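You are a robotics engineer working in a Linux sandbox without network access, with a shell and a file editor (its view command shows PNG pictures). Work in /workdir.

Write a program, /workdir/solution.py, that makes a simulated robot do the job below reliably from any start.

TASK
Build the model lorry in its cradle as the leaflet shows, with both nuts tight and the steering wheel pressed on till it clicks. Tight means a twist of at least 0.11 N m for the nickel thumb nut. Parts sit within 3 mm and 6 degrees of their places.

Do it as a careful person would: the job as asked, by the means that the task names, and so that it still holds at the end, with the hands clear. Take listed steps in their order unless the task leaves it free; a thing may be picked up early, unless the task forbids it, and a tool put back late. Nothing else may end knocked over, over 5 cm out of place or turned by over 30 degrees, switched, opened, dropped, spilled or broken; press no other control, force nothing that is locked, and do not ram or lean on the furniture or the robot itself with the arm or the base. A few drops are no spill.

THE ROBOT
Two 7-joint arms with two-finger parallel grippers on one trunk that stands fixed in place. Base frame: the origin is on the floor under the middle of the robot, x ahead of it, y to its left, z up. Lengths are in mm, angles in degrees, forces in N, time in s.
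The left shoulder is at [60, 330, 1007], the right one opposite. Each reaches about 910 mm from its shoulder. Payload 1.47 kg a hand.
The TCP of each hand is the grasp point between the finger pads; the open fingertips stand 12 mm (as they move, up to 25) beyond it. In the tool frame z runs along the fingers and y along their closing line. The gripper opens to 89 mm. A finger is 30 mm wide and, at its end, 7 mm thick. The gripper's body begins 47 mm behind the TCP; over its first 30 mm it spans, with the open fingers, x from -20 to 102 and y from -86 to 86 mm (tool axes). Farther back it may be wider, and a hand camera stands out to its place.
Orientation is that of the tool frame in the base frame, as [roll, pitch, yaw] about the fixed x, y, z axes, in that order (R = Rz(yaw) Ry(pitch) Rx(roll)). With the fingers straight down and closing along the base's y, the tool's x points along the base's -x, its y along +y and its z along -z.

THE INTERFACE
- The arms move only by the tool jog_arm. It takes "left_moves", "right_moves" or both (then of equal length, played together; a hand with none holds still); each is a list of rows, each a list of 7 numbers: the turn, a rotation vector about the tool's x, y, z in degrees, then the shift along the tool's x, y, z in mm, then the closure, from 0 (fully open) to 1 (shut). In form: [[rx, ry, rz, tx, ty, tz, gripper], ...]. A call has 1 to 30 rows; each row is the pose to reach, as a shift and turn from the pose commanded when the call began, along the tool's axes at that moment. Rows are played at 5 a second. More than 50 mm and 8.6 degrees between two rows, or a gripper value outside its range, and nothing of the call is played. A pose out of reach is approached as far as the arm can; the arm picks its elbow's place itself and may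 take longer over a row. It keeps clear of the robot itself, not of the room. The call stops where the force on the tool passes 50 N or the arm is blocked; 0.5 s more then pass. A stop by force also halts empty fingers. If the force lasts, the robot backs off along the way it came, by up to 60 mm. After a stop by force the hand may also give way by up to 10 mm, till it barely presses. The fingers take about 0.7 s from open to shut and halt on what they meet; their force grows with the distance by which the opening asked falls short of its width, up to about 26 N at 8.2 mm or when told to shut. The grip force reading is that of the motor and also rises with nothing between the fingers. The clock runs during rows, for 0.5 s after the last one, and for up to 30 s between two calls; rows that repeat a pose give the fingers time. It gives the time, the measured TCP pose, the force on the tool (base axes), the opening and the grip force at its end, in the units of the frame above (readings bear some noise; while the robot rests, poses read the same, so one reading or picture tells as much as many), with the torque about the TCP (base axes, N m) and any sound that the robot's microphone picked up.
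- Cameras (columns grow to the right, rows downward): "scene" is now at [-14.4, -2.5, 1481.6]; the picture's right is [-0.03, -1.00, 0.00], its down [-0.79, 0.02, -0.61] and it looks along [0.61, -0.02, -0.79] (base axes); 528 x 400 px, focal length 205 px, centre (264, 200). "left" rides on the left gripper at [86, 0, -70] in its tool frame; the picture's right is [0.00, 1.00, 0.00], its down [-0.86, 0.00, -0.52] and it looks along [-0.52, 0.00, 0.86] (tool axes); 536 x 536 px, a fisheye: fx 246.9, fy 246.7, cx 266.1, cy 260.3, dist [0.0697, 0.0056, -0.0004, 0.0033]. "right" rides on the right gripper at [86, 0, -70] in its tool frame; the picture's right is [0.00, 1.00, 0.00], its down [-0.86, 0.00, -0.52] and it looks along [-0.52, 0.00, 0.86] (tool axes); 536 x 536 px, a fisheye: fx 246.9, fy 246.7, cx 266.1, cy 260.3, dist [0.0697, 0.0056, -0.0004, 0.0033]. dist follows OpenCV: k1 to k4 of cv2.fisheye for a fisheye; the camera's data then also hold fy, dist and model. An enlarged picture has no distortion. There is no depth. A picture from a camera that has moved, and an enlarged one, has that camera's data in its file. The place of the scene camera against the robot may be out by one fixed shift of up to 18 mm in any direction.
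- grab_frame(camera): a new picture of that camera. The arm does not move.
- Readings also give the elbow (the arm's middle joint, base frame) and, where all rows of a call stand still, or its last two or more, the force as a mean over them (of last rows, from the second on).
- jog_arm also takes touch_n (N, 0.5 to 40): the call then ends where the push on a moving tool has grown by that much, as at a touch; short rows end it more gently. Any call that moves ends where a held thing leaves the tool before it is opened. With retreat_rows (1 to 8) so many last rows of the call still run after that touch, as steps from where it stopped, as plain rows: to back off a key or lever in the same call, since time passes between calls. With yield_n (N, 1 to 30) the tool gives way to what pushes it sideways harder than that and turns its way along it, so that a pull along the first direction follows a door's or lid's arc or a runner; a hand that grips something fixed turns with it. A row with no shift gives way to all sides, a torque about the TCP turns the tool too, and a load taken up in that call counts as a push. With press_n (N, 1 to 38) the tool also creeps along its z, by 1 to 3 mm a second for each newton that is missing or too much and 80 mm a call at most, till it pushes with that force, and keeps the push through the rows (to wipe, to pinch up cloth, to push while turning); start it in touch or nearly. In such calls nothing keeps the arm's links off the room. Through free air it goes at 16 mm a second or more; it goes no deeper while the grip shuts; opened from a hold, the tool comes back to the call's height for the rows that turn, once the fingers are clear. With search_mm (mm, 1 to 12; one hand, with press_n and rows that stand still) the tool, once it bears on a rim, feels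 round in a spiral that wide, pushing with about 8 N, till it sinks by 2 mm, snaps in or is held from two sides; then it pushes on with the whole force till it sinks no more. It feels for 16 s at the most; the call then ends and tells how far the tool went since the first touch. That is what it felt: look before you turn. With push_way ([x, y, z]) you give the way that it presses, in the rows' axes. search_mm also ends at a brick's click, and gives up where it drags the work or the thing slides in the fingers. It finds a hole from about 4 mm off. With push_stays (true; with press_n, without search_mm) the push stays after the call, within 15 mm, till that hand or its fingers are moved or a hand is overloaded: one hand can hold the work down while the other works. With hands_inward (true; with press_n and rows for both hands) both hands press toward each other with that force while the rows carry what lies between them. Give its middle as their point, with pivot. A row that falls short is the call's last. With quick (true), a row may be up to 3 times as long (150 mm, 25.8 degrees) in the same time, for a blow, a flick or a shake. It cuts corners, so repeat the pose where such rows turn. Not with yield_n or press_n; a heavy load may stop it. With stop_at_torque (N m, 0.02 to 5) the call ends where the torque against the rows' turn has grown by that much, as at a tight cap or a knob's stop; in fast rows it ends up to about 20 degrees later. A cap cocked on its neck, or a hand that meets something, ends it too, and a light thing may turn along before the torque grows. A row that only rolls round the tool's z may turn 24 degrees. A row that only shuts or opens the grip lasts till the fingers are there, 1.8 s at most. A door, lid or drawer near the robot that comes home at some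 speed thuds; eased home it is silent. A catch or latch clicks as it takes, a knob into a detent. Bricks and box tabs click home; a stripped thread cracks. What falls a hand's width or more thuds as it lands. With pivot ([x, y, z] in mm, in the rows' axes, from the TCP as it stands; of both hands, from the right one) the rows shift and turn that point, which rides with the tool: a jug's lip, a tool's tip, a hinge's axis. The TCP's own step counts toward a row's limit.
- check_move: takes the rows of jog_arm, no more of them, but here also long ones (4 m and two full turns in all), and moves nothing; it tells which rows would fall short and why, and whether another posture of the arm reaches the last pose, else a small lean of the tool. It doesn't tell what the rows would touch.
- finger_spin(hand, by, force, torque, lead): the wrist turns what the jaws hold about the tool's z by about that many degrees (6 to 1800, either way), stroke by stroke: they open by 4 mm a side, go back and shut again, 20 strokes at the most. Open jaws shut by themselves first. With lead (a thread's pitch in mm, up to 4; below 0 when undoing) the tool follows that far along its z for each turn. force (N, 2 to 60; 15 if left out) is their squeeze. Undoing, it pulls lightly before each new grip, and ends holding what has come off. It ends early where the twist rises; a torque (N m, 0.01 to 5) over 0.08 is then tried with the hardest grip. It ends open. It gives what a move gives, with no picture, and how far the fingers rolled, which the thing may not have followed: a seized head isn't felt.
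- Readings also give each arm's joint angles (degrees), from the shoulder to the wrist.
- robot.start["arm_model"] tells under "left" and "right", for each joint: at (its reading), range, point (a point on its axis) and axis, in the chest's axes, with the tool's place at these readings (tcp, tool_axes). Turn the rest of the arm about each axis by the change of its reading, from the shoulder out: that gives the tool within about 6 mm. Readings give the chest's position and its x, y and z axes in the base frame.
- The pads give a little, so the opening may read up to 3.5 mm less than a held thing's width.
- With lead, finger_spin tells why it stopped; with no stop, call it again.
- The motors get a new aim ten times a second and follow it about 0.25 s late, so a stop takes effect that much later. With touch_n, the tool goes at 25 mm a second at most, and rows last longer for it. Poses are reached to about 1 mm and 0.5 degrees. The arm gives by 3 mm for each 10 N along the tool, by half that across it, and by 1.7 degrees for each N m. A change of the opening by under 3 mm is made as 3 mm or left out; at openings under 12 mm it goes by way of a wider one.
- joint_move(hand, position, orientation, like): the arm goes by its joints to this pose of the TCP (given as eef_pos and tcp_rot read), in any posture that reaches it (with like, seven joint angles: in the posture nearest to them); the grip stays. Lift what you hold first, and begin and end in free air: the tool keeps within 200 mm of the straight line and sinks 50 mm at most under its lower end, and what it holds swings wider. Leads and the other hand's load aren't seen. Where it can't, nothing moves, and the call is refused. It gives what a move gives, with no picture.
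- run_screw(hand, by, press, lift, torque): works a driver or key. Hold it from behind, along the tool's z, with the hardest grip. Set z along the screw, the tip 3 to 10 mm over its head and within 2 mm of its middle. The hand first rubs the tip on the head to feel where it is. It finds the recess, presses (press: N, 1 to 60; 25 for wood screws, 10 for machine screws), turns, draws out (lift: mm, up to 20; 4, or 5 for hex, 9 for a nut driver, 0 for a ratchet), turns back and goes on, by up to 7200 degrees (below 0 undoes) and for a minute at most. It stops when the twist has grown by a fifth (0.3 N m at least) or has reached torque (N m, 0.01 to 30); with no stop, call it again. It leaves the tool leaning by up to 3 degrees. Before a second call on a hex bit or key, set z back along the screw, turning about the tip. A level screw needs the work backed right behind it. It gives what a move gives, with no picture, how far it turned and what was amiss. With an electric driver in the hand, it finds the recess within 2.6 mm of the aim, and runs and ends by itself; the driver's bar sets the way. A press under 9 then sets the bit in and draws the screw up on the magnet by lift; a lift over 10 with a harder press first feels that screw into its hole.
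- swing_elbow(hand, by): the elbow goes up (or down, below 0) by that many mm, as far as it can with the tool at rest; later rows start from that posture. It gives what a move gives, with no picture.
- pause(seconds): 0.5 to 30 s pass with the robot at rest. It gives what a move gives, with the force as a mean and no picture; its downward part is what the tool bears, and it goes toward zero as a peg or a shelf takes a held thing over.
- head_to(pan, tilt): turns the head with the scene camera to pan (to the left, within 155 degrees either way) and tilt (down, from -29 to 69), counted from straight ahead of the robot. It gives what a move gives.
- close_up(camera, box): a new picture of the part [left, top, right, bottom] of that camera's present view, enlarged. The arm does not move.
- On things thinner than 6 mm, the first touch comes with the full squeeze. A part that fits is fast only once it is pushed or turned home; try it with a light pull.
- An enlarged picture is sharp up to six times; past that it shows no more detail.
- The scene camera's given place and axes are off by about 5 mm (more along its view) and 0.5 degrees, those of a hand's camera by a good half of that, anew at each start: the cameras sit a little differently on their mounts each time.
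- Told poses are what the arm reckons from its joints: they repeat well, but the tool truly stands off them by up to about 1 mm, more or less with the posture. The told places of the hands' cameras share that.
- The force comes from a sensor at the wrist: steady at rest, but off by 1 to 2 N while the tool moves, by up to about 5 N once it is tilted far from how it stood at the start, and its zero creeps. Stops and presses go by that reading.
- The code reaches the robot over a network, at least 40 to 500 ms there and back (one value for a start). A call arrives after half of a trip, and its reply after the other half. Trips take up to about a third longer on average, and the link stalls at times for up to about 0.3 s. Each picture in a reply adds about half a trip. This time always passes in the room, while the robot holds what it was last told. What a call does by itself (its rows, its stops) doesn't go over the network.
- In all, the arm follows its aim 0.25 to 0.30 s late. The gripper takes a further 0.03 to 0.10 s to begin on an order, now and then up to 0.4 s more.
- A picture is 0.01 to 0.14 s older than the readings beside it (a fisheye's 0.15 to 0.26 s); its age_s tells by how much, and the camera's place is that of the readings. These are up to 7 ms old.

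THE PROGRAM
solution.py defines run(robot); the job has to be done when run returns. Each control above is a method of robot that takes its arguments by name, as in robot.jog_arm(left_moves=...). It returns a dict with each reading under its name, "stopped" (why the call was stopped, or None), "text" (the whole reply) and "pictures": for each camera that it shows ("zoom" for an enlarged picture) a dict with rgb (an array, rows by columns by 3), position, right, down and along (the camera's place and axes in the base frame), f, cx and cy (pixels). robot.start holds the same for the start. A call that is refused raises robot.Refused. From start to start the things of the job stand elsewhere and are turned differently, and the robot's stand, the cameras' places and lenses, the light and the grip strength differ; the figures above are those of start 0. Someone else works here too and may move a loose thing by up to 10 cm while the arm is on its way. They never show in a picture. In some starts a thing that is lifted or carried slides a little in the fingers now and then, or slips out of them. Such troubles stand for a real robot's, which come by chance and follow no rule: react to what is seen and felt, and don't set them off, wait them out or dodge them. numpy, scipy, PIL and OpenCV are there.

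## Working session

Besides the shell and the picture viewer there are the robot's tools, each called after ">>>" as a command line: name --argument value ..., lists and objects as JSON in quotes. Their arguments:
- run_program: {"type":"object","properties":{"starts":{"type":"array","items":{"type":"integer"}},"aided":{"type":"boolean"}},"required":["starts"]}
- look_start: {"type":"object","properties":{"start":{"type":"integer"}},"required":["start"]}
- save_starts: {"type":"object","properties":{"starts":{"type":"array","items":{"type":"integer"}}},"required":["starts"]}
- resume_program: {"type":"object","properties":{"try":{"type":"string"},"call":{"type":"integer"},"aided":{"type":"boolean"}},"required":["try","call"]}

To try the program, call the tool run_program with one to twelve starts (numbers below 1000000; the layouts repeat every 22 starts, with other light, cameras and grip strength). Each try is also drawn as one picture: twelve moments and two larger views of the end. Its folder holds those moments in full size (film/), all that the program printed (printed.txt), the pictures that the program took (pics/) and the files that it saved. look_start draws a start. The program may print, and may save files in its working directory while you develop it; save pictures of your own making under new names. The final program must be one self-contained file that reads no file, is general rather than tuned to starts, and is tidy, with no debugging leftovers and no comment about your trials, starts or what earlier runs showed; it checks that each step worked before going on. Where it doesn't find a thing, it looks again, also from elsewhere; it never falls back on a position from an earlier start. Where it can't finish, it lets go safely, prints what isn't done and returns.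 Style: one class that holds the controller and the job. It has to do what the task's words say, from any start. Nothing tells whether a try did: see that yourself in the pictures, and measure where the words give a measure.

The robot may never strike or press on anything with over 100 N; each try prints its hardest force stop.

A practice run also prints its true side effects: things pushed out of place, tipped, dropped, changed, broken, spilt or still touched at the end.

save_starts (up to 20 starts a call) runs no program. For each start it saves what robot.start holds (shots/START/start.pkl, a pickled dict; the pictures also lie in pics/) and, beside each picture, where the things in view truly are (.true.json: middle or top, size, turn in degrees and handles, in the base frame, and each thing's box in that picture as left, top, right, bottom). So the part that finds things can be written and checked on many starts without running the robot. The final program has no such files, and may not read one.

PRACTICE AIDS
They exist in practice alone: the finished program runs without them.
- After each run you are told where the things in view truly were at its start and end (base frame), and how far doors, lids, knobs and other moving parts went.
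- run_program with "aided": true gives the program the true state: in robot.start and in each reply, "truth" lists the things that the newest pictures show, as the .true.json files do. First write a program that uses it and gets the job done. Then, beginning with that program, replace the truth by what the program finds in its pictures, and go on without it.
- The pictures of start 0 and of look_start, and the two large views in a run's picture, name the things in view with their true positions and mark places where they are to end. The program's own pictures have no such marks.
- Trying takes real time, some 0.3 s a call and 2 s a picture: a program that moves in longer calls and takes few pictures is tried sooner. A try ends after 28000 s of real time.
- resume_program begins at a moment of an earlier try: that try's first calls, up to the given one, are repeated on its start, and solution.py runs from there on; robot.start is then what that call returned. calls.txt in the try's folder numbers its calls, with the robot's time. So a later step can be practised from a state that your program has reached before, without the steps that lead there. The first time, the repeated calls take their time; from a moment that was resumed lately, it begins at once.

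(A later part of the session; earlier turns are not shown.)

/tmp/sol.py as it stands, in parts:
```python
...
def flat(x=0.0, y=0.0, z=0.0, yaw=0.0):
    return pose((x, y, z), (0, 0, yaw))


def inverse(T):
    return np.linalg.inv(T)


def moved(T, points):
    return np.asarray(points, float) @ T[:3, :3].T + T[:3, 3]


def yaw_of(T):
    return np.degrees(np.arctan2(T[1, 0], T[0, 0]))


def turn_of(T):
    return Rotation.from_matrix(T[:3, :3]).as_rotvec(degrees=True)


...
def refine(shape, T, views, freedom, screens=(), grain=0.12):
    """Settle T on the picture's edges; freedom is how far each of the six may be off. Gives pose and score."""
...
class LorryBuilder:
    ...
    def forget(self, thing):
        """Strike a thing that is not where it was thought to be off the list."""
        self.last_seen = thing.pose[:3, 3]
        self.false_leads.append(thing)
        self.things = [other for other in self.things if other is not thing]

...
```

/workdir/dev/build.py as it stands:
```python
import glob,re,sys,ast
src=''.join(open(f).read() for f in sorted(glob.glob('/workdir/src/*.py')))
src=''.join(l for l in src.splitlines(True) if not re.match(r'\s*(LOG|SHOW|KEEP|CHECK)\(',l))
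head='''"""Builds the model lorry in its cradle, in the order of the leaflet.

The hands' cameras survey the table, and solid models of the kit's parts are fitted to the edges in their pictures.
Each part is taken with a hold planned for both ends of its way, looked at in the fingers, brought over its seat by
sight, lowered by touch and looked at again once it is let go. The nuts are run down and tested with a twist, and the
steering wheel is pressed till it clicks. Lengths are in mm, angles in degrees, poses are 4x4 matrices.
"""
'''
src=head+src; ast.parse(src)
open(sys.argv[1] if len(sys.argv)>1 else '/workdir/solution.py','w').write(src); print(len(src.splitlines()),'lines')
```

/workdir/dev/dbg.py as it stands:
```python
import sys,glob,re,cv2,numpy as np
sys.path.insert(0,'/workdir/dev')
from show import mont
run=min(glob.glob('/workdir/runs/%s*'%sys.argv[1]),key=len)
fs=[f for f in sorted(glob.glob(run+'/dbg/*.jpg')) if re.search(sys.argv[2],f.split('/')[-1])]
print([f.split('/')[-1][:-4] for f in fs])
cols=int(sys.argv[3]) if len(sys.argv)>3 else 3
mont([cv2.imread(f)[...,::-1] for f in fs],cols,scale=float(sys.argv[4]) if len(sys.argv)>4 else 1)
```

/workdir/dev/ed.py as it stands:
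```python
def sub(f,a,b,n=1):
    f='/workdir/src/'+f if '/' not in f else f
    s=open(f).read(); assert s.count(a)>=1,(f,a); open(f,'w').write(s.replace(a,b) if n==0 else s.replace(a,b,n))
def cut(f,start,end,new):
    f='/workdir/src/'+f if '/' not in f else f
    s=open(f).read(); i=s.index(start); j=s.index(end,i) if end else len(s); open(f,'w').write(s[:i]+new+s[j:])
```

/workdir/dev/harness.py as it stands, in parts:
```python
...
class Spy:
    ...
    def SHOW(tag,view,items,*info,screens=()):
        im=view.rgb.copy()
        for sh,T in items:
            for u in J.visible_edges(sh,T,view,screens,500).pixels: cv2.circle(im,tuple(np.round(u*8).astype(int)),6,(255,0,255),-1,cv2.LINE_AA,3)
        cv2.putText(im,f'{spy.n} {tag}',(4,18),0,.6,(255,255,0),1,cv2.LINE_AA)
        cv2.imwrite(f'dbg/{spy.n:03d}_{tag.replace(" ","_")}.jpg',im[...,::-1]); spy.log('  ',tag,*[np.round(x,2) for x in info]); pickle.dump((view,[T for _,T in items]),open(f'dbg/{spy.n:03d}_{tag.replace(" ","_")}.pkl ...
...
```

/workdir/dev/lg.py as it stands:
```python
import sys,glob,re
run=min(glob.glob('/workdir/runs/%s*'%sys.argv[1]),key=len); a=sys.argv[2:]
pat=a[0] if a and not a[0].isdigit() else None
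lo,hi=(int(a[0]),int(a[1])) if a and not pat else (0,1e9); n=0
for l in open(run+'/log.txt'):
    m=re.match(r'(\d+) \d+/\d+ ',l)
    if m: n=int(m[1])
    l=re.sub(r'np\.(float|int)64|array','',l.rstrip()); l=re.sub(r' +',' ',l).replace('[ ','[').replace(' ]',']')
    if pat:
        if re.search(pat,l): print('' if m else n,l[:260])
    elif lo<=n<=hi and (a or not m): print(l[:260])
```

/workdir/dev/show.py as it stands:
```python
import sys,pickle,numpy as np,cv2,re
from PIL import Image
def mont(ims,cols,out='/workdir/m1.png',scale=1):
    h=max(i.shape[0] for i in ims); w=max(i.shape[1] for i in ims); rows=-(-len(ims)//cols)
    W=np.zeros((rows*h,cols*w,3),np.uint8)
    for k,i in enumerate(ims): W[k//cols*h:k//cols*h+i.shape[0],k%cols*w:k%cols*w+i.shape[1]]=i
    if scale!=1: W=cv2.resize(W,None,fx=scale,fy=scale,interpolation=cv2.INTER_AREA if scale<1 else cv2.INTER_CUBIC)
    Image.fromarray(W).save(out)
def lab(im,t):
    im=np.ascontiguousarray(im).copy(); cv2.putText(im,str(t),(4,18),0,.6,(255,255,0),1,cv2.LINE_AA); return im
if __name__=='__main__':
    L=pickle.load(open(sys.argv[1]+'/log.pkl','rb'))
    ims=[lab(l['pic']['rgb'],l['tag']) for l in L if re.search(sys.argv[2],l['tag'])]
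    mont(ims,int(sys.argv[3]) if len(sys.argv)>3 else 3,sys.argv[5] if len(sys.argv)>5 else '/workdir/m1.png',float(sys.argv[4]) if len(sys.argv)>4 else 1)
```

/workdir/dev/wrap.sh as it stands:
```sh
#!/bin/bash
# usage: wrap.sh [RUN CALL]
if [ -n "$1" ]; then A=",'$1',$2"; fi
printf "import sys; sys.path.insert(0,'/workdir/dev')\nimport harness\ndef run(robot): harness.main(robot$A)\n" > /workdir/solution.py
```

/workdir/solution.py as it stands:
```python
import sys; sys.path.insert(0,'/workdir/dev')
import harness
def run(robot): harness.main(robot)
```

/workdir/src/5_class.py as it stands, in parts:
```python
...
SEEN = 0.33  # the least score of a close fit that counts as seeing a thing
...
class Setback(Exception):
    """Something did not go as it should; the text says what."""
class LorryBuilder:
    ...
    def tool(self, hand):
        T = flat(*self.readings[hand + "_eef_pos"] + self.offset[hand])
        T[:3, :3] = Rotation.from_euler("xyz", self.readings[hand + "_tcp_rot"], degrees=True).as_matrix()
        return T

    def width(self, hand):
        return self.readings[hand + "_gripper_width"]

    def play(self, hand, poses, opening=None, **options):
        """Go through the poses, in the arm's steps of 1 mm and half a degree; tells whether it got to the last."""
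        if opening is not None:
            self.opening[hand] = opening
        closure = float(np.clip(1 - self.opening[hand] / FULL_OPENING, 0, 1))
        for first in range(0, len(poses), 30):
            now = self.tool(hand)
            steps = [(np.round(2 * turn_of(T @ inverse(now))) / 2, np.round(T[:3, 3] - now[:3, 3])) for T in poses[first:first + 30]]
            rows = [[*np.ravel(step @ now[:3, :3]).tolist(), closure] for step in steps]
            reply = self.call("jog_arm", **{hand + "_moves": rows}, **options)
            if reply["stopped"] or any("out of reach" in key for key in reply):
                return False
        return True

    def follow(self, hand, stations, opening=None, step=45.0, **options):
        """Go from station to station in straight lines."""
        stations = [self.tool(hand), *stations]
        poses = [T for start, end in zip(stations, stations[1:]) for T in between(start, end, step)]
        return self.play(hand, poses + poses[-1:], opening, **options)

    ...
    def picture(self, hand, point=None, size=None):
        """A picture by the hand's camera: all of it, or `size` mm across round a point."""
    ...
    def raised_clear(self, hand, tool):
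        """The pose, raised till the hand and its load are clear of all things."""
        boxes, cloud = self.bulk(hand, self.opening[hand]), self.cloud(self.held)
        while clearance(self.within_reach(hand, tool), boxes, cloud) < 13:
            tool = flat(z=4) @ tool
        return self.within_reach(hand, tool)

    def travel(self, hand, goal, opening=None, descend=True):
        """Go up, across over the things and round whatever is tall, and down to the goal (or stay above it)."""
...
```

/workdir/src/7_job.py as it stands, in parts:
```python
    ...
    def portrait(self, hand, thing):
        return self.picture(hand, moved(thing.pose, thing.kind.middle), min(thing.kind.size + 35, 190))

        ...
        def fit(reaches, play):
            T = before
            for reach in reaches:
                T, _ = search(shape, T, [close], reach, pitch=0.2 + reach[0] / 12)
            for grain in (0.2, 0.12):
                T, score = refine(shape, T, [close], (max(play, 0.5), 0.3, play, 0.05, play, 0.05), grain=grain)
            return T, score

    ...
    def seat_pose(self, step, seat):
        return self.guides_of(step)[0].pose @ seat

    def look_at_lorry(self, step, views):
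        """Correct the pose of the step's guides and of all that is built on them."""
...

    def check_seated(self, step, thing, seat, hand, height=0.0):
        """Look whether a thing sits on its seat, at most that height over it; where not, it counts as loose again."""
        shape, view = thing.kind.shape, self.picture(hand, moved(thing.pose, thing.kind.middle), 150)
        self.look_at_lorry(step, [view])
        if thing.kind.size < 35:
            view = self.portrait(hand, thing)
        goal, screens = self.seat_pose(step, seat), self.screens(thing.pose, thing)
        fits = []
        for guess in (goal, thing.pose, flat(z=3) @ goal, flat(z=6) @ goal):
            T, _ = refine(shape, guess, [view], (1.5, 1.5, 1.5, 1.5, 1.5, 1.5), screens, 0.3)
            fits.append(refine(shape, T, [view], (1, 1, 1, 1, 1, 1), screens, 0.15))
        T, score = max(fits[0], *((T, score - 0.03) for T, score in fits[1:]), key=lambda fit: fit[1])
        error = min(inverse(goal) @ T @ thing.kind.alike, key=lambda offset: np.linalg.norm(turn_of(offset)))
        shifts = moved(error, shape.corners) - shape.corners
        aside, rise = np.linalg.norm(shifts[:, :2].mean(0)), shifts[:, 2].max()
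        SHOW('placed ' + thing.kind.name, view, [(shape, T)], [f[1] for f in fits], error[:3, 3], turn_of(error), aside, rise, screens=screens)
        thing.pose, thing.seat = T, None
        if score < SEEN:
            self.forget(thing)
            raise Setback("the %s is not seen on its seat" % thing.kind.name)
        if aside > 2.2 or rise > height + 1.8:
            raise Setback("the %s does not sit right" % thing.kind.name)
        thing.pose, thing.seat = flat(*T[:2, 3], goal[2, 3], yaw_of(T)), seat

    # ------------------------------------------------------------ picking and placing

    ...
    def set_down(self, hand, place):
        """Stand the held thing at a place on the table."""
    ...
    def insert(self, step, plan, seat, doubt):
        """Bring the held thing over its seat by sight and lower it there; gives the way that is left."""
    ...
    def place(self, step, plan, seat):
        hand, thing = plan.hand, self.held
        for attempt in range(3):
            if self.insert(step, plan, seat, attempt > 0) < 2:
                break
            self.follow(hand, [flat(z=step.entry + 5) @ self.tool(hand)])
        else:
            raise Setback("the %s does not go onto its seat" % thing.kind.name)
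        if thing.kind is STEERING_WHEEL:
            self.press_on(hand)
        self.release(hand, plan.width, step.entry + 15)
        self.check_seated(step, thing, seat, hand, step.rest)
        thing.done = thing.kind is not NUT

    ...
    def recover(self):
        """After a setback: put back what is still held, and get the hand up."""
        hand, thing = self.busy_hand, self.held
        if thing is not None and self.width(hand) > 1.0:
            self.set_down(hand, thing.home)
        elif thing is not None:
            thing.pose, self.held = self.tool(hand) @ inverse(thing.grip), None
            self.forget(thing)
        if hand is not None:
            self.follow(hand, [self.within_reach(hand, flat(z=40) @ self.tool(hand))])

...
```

View /workdir/m1.png

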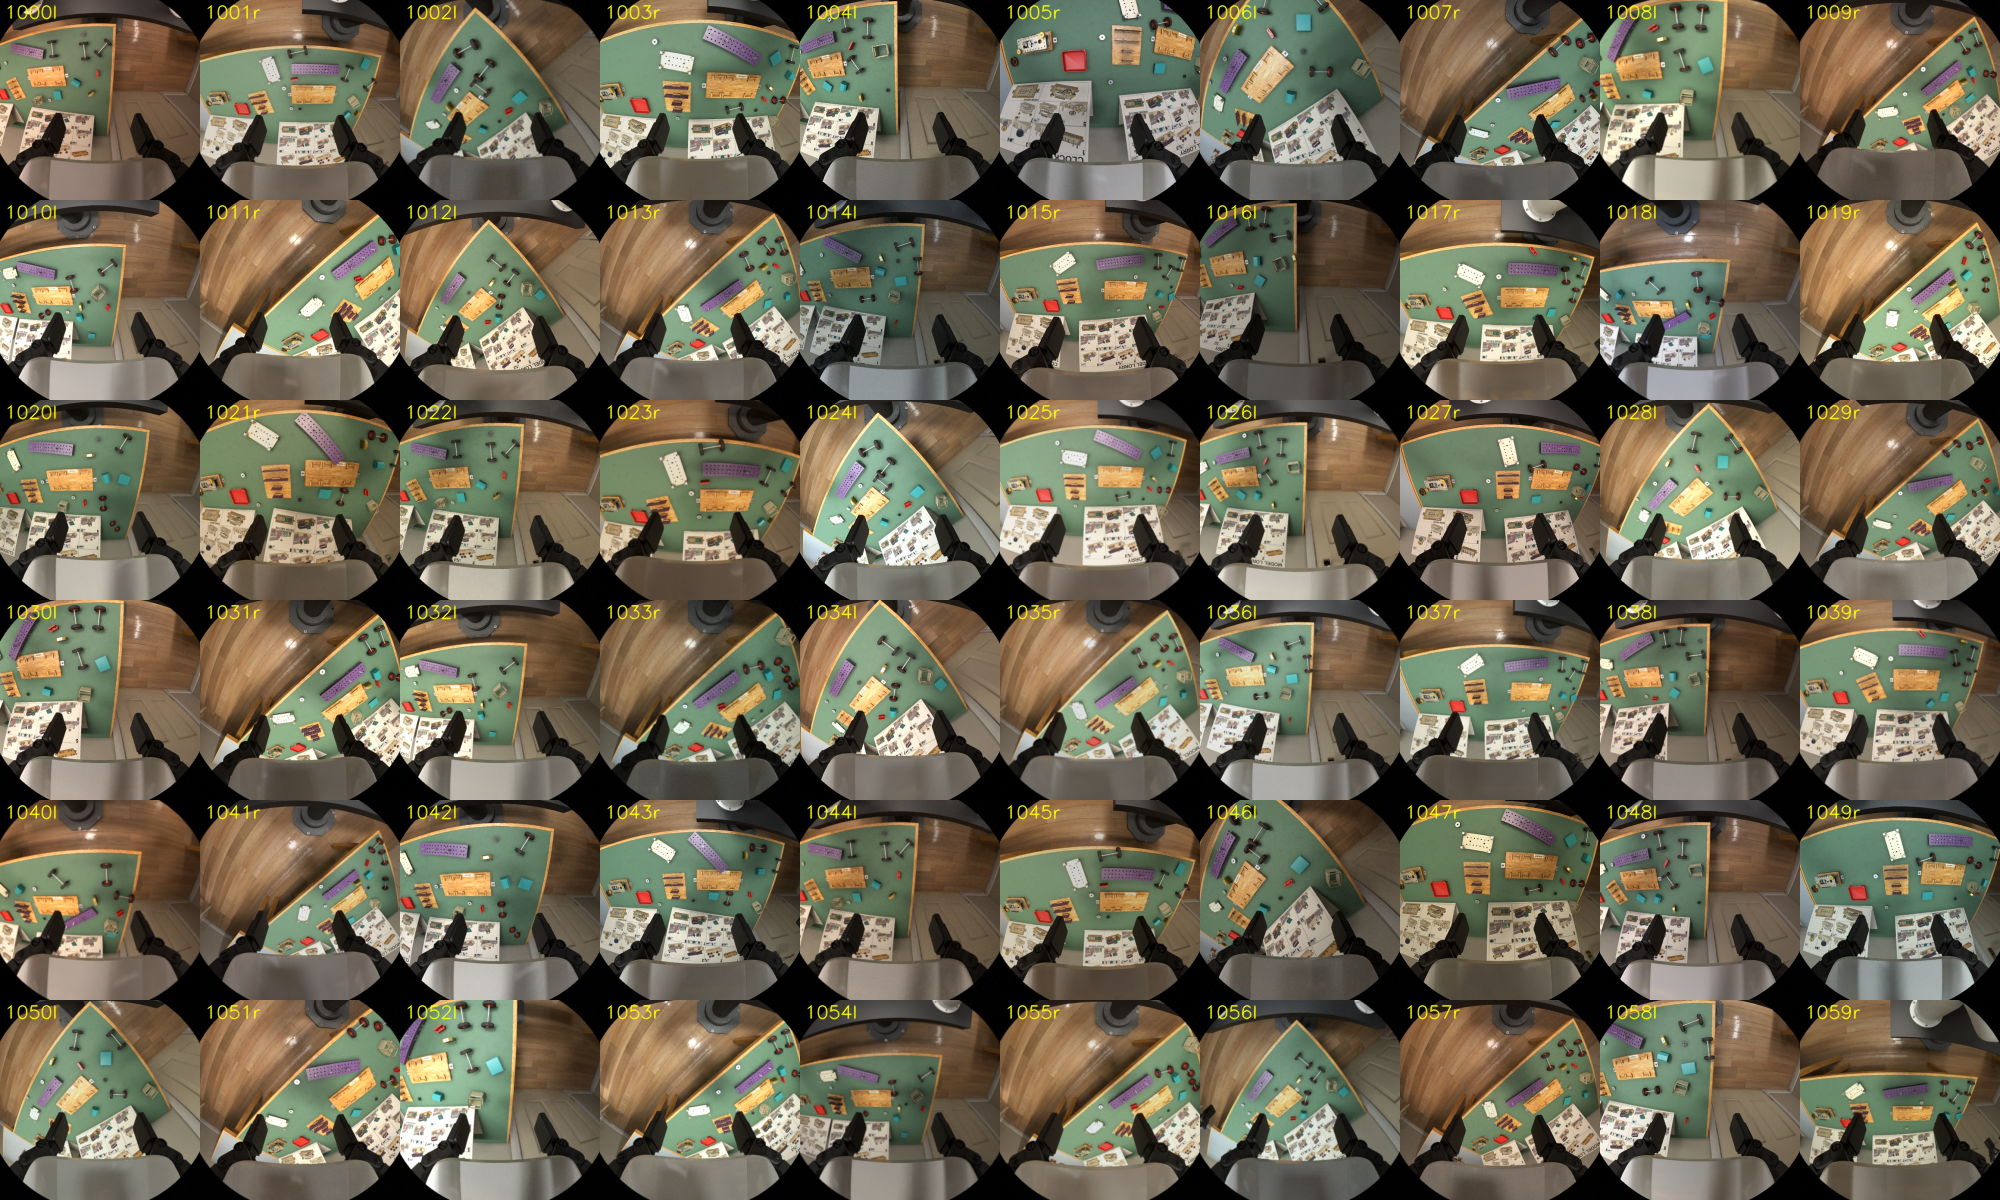

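```bash
cd /workdir && ls runs/036_start1/dbg/*.jpg | sed -n 40,75p | xargs -n1 basename | tr '\n' ' '; python3 dev/dbg.py 036_start1 '^(19[3-6]|24[0-3]|26[3-9]|27[6-7]|28[4-9])_(placed|refit|lorry)' 5 0.7
```

```text
165_hand_load_bed.jpg 165_lorry.jpg 170_lorry.jpg 170_placed_load_bed.jpg 175_refit_nut.jpg 184_hand_nut.jpg 184_lorry.jpg 188_hand_nut.jpg 188_lorry.jpg 194_lorry.jpg 195_placed_nut.jpg 198_lorry.jpg 241_lorry.jpg 242_placed_nut.jpg 245_refit_nut.jpg 254_hand_nut.jpg 254_lorry.jpg 258_hand_nut.jpg 258_lorry.jpg 264_lorry.jpg 265_placed_nut.jpg 269_refit_nut.jpg 277_refit_nut.jpg 286_hand_nut.jpg 286_lorry.jpg 290_hand_nut.jpg 290_lorry.jpg 332_lorry.jpg 333_placed_nut.jpg 337_refit_nut.jpg 345_refit_nut.jpg 353_refit_nut.jpg 361_refit_nut.jpg 369_refit_nut.jpg 377_refit_nut.jpg ['194_lorry', '195_placed_nut', '241_lorry', '242_placed_nut', '264_lorry', '265_placed_nut', '269_refit_nut', '277_refit_nut', '286_lorry']
```

View /workdir/m1.png

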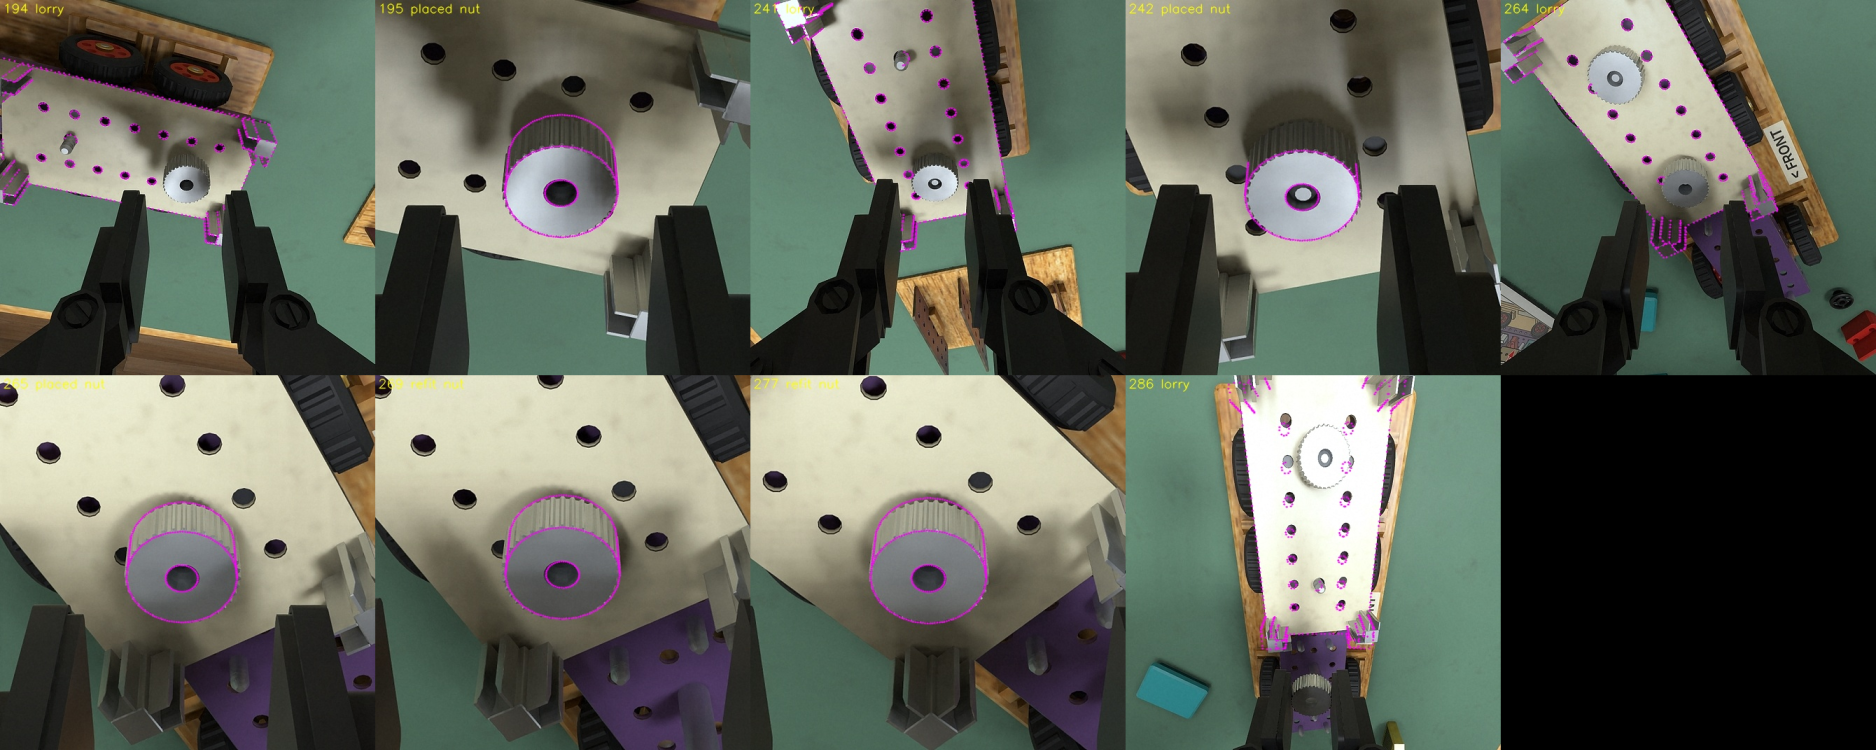

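```bash
cd /workdir && python3 dev/lg.py 036_start6 'placed|down|floor|SETBACK|refit nut' | cut -c1-150 | sed -n 10,30p; python3 - <<'E'
import sys; sys.path.insert(0,'dev')
from ed import sub,cut
f='src/7_job.py'
cut(f,'    def check_seated(','    # ------------------------------------------------------------ picking','''    def fit_on_seat(self, thing, goal, views):
        """Fit a thing at or a little over a goal; gives its pose, the score, and how far it is aside and too high."""
        shape, screens, fits = thing.kind.shape, self.screens(goal, thing), []
        for guess in (goal, thing.pose, flat(z=3) @ goal, flat(z=6) @ goal):
            T, _ = refine(shape, guess, views, (1.5, 1.5, 1.5, 1.5, 1.5, 1.5), screens, 0.3)
            fits.append(refine(shape, T, views, (1, 1, 1, 1, 1, 1), screens, 0.15))
        T, score = max(fits[0], *((T, score - 0.03) for T, score in fits[1:]), key=lambda fit: fit[1])
        error = min(inverse(goal) @ T @ thing.kind.alike, key=lambda offset: np.linalg.norm(turn_of(offset)))
        shifts = moved(error, shape.corners) - shape.corners
        aside, rise = np.linalg.norm(shifts[:, :2].mean(0)), shifts[:, 2].max()
        SHOW('placed ' + thing.kind.name, views[-1], [(shape, T)], [f[1] for f in fits], error[:3, 3], turn_of(error), aside, rise, screens=screens)
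        return T, score, aside, rise

    def check_seated(self, step, thing, seat, hand, height=0.0):
        """Look, in doubt from three places, whether a thing sits on its seat or that high over it; if not, it is loose."""
        start, wide, close = self.tool(hand), [], []
        for side in (0, 55, -55):
            if side:
                self.travel(hand, self.raised_clear(hand, start @ flat(-20, side)))
            wide.append(self.picture(hand, moved(thing.pose, thing.kind.middle), 150))
            close.append(self.portrait(hand, thing) if thing.kind.size < 35 else wide[-1])
            self.look_at_lorry(step, wide)
            goal = flat(z=height) @ self.seat_pose(step, seat)
            T, score, aside, rise = self.fit_on_seat(thing, goal, close)
            if score > SEEN and aside < 2.2 and rise < 1.8:
                thing.pose, thing.seat = flat(*T[:2, 3], goal[2, 3] - height, yaw_of(T)), seat
                return
        thing.pose, thing.seat = T, None
        if score > SEEN:
            raise Setback("the %s does not sit right" % thing.kind.name)
        self.forget(thing)
        raise Setback("the %s is not seen on its seat" % thing.kind.name)

''')
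sub(f,'''        self.check_seated(step, thing, seat, hand, step.rest)
''','''        self.check_seated(step, thing, seat, hand, step.rest * (thing.kind is NUT))
''')
sub(f,'''        if thing is not None and self.width(hand) > 1.0:
            self.set_down(hand, thing.home)
        elif thing is not None:
            thing.pose, self.held = self.tool(hand) @ inverse(thing.grip), None
            self.forget(thing)
''','''        if thing is not None:
            self.set_down(hand, thing.home)
''')
f='src/5_class.py'
sub(f,'''            if reply["stopped"] or any(''','''            if self.held is not None and ("left the tool" in (reply["stopped"] or "") or self.width(hand) < 0.5):
                self.lose(hand)
            if reply["stopped"] or any(''')
sub(f,'''    def follow(self''','''    def lose(self, hand):
        """Note that the held thing has left the fingers."""
        thing, self.held = self.held, None
        thing.pose = self.tool(hand) @ inverse(thing.grip)
        self.forget(thing)
        raise Setback("the %s slipped out of the fingers" % thing.kind.name)

    def follow(self''')
E
grep -h "^grasp" runs/035_start*/log.txt | awk '{print $NF}' | sort -n | uniq -c | head -12; grep -h "left the tool" runs/03*/log.txt | cut -c1-250; rm dev/ABORT
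```

```text
186 down -0.5 [-0.31 -0.29 -0.21]
188  placed load bed [0.67 0.67 0.66 0.66] [0.14 0.31 0.44] [0.1 -0.22 0.05] 0.29 0.7
191  refit nut [0.68] [0.38 -0.05 -0.09] -0.0
207 down 0.5 [0.39 -0.19 6.11]
209  placed nut [0.58 0.53 0.58 0.54] [-1.78 -1.68 1.99] [-0.11 -0.13 0.02] 2.45 2.02
209 SETBACK the nut does not sit right
214  refit nut [0.62] [-0.27 0.47 -0.] 0.0
231 down 0.3 [0.22 0.15 5.94]
233  placed nut [0.12 0.13 0.13 0.13] [0.01 0.6 0.01] [-0.13 0.07 0.02] 0.61 0.03
233 SETBACK the nut is not seen on its seat
264  refit nut [0.61] [0.53 -1.32 -0.72] 0.0
313 down 3.1 [1.54 0.74 8.65]
348 down -0.8 [-0.97 1.83 4.81]
350  placed nut [0.32 0.49 0.51 0.54] [-1.41 -0.31 5.11] [-0.05 -0.04 -0.] 1.44 5.12
358 SETBACK the fingers met something beside a nut
364 SETBACK the fingers met something beside a nut
370 SETBACK the fingers met something beside a nut
376 SETBACK the fingers met something beside a nut
382 SETBACK the fingers met something beside a nut
388 SETBACK the fingers met something beside a nut
394 SETBACK the fingers met something beside a nut
      9 2.0
      4 2.1
      1 3.7
      2 3.9
      6 4.0
      3 4.1
      1 18.4
      1 18.8
      1 18.9
      1 19.5
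      3 19.6
      3 20.0
316 541/721 jog_a l 16  [801.3, 48.1, 873.3] [179.7, -30.0, -26.5] w 0.0 F [0.2, -0.7, 0.1] [40, 59, -35, 62, 47, 40, -29] stopped in row 4 (left hand): the held thing left the tool; the comman 
    if 'left the tool' in (r.get('stopped') or '') and os.path.exists('/workdir/dev/ABORT'): print('SLIP',s.b.held and s.b.held.kind.name,s.n); s.r.pause(seconds=1); raise RuntimeError('slip')
135 252/266 jog_a r 9  [375.3, -317.8, 832.2] [-179.5, 0.1, 75.8] w 0.0 F [-0.2, -0.2, -0.1] [-101, 64, 104, 152, -66, 74, -25] stopped in row 4 (right hand): the held thing left the tool; the comma 
    if 'left the tool' in (r.get('stopped') or '') and os.path.exists('/workdir/dev/ABORT'): print('SLIP',s.b.held and s.b.held.kind.name,s.n); s.r.pause(seconds=1); raise RuntimeError('slip')
79 206/213 jog_a l 3  [397.9, 263.4, 821.1] [-179.9, 0.1, -51.1] w 0.0 F [-0.1, 0.2, 0.0] [31, -9, -20, 154, -6, 35, -36] stopped in row 3 (left hand): the held thing left the tool; the comman 
    if 'left the tool' in (r.get('stopped') or '') and os.path.exists('/workdir/dev/ABORT'): print('SLIP',s.b.held and s.b.held.kind.name,s.n); s.r.pause(seconds=1); raise RuntimeError('slip')
```

```bash
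cd /workdir && python3 dev/build.py
```

```text
1559 lines
```

>>> run_program --starts '[4,15]'

```text
start 4: the program ran to its end; ended at 83 s after 45 calls; force stops 0; side effects: none; picture: runs/040_start4/film.png
truly, at the start (base frame, mm): wheel set middle [339.0, -76.0, 759.0], turned 7.0 degrees; wheel set middle [261.0, -131.0, 759.0], turned -99.0 degrees; wheel set middle [265.0, -198.0, 759.0], turned -84.0 degrees; lorry chassis middle [279.0, -350.0, 767.0], turned -72.0 degrees; brass radiator middle [422.0, -24.0, 757.0], turned -73.0 degrees; teal bonnet middle [430.0, -181.0, 755.0], turned 175.0 degrees; red seat middle [553.0, -304.0, 753.0], turned -4.0 degrees; cream cab middle [446.0, -79.0, 769.0], turned 109.0 degrees; teal cab roof middle [523.0, -187.0, 747.0], turned 53.0 degrees; load bed middle [326.0, -585.0, 753.0], turned -105.0 degrees; side board middle [422.0, -578.0, 758.0], turned -90.0 degrees; side board middle [458.0, -578.0, 758.0], turned -90.0 degrees; end board middle [494.0, -577.0, 758.0], turned -90.0 degrees; end board middle [530.0, -577.0, 758.0], turned -90.0 degrees; steering wheel middle [280.0, -56.0, 744.0], turned -153.0 degrees; nickel thumb nut middle [435.0, -708.0, 745.0], turned -137.0 degrees
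truly, at the end (base frame, mm): wheel set middle [339.0, -76.0, 759.0], turned 7.0 degrees; wheel set middle [261.0, -131.0, 759.0], turned -99.0 degrees; wheel set middle [265.0, -198.0, 759.0], turned -84.0 degrees; lorry chassis middle [279.0, -350.0, 767.0], turned -72.0 degrees; brass radiator middle [422.0, -24.0, 757.0], turned -73.0 degrees; teal bonnet middle [430.0, -181.0, 755.0], turned 175.0 degrees; red seat middle [553.0, -304.0, 753.0], turned -4.0 degrees; cream cab middle [446.0, -79.0, 769.0], turned 109.0 degrees; teal cab roof middle [523.0, -187.0, 747.0], turned 53.0 degrees; load bed middle [326.0, -585.0, 753.0], turned -105.0 degrees; side board middle [422.0, -578.0, 758.0], turned -90.0 degrees; side board middle [458.0, -578.0, 758.0], turned -90.0 degrees; end board middle [494.0, -577.0, 758.0], turned -90.0 degrees; end board middle [530.0, -577.0, 758.0], turned -90.0 degrees; steering wheel middle [280.0, -56.0, 744.0], turned -153.0 degrees; nickel thumb nut middle [435.0, -708.0, 745.0], turned -137.0 degrees
Giving up: the right arm was stopped on its way.
Not done: 3 x wheel set, 1 x chassis, 1 x load bed, 2 x nut, 2 x end board, 2 x side board, 1 x seat, 1 x bonnet, 1 x radiator, 1 x steering wheel, 1 x cab, 1 x roof.

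start 15: the program ran to its end; ended at 940 s after 513 calls; force stops 0; side effects: none; picture: runs/040_start15/film.png
truly, at the start (base frame, mm): wheel set middle [360.0, 145.0, 759.0], turned -16.0 degrees; wheel set middle [291.0, 273.0, 759.0], turned 95.0 degrees; wheel set middle [370.0, -102.0, 759.0], turned 22.0 degrees; lorry chassis middle [280.0, 3.0, 767.0], turned -83.0 degrees; brass radiator middle [528.0, 190.0, 757.0], turned -17.0 degrees; teal bonnet middle [456.0, 267.0, 755.0], turned 176.0 degrees; red seat middle [531.0, 251.0, 753.0], turned 162.0 degrees; cream cab middle [479.0, 171.0, 769.0], turned -174.0 degrees; teal cab roof middle [544.0, -72.0, 747.0], turned 5.0 degrees; load bed middle [318.0, -227.0, 753.0], turned 15.0 degrees; side board middle [416.0, -225.0, 758.0], turned -88.0 degrees; side board middle [452.0, -224.0, 758.0], turned -88.0 degrees; end board middle [488.0, -222.0, 758.0], turned -88.0 degrees; end board middle [524.0, -221.0, 758.0], turned -88.0 degrees; steering wheel middle [566.0, 96.0, 744.0], turned -61.0 degrees; nickel thumb nut middle [614.0, -277.0, 745.0], turned 58.0 degrees
truly, at the end (base frame, mm): wheel set middle [433.0, 62.0, 769.0], turned -90.0 degrees; wheel set middle [433.0, -32.0, 769.0], turned 90.0 degrees; wheel set middle [432.0, -75.0, 769.0], turned 90.0 degrees; lorry chassis middle [433.0, -6.0, 789.0], turned -91.0 degrees; brass radiator middle [434.0, 89.0, 802.0], turned 89.0 degrees; teal bonnet middle [434.0, 64.0, 800.0], turned 89.0 degrees; red seat middle [433.0, 13.0, 798.0], turned -91.0 degrees; cream cab middle [433.0, 24.0, 808.0], turned 89.0 degrees; teal cab roof middle [433.0, 25.0, 838.0], turned -91.0 degrees; load bed middle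 [432.0, -54.0, 798.0], turned 90.0 degrees; side board middle [406.0, -55.0, 809.0], turned -90.0 degrees; side board middle [458.0, -55.0, 809.0], turned 90.0 degrees; end board middle [432.0, -2.0, 809.0], turned -180.0 degrees; end board middle [432.0, -106.0, 809.0], turned 0.0 degrees; steering wheel middle [433.0, 32.0, 812.0], turned 119.0 degrees; nickel thumb nut middle [432.0, -80.0, 800.0], turned 72.0 degrees
The lorry is built.
```

```bash
cd /workdir && tail -12 runs/040_start4/calls.txt | cut -c1-420; dev/wrap.sh
```

```text
34 59.5 s close_up
35 61.0 s jog_arm
36 65.0 s jog_arm
37 65.2 s close_up
38 66.7 s jog_arm
39 70.5 s jog_arm
40 70.7 s close_up
41 72.3 s jog_arm
42 75.5 s jog_arm
43 77.1 s jog_arm
44 78.2 s jog_arm
45 82.6 s jog_arm
```

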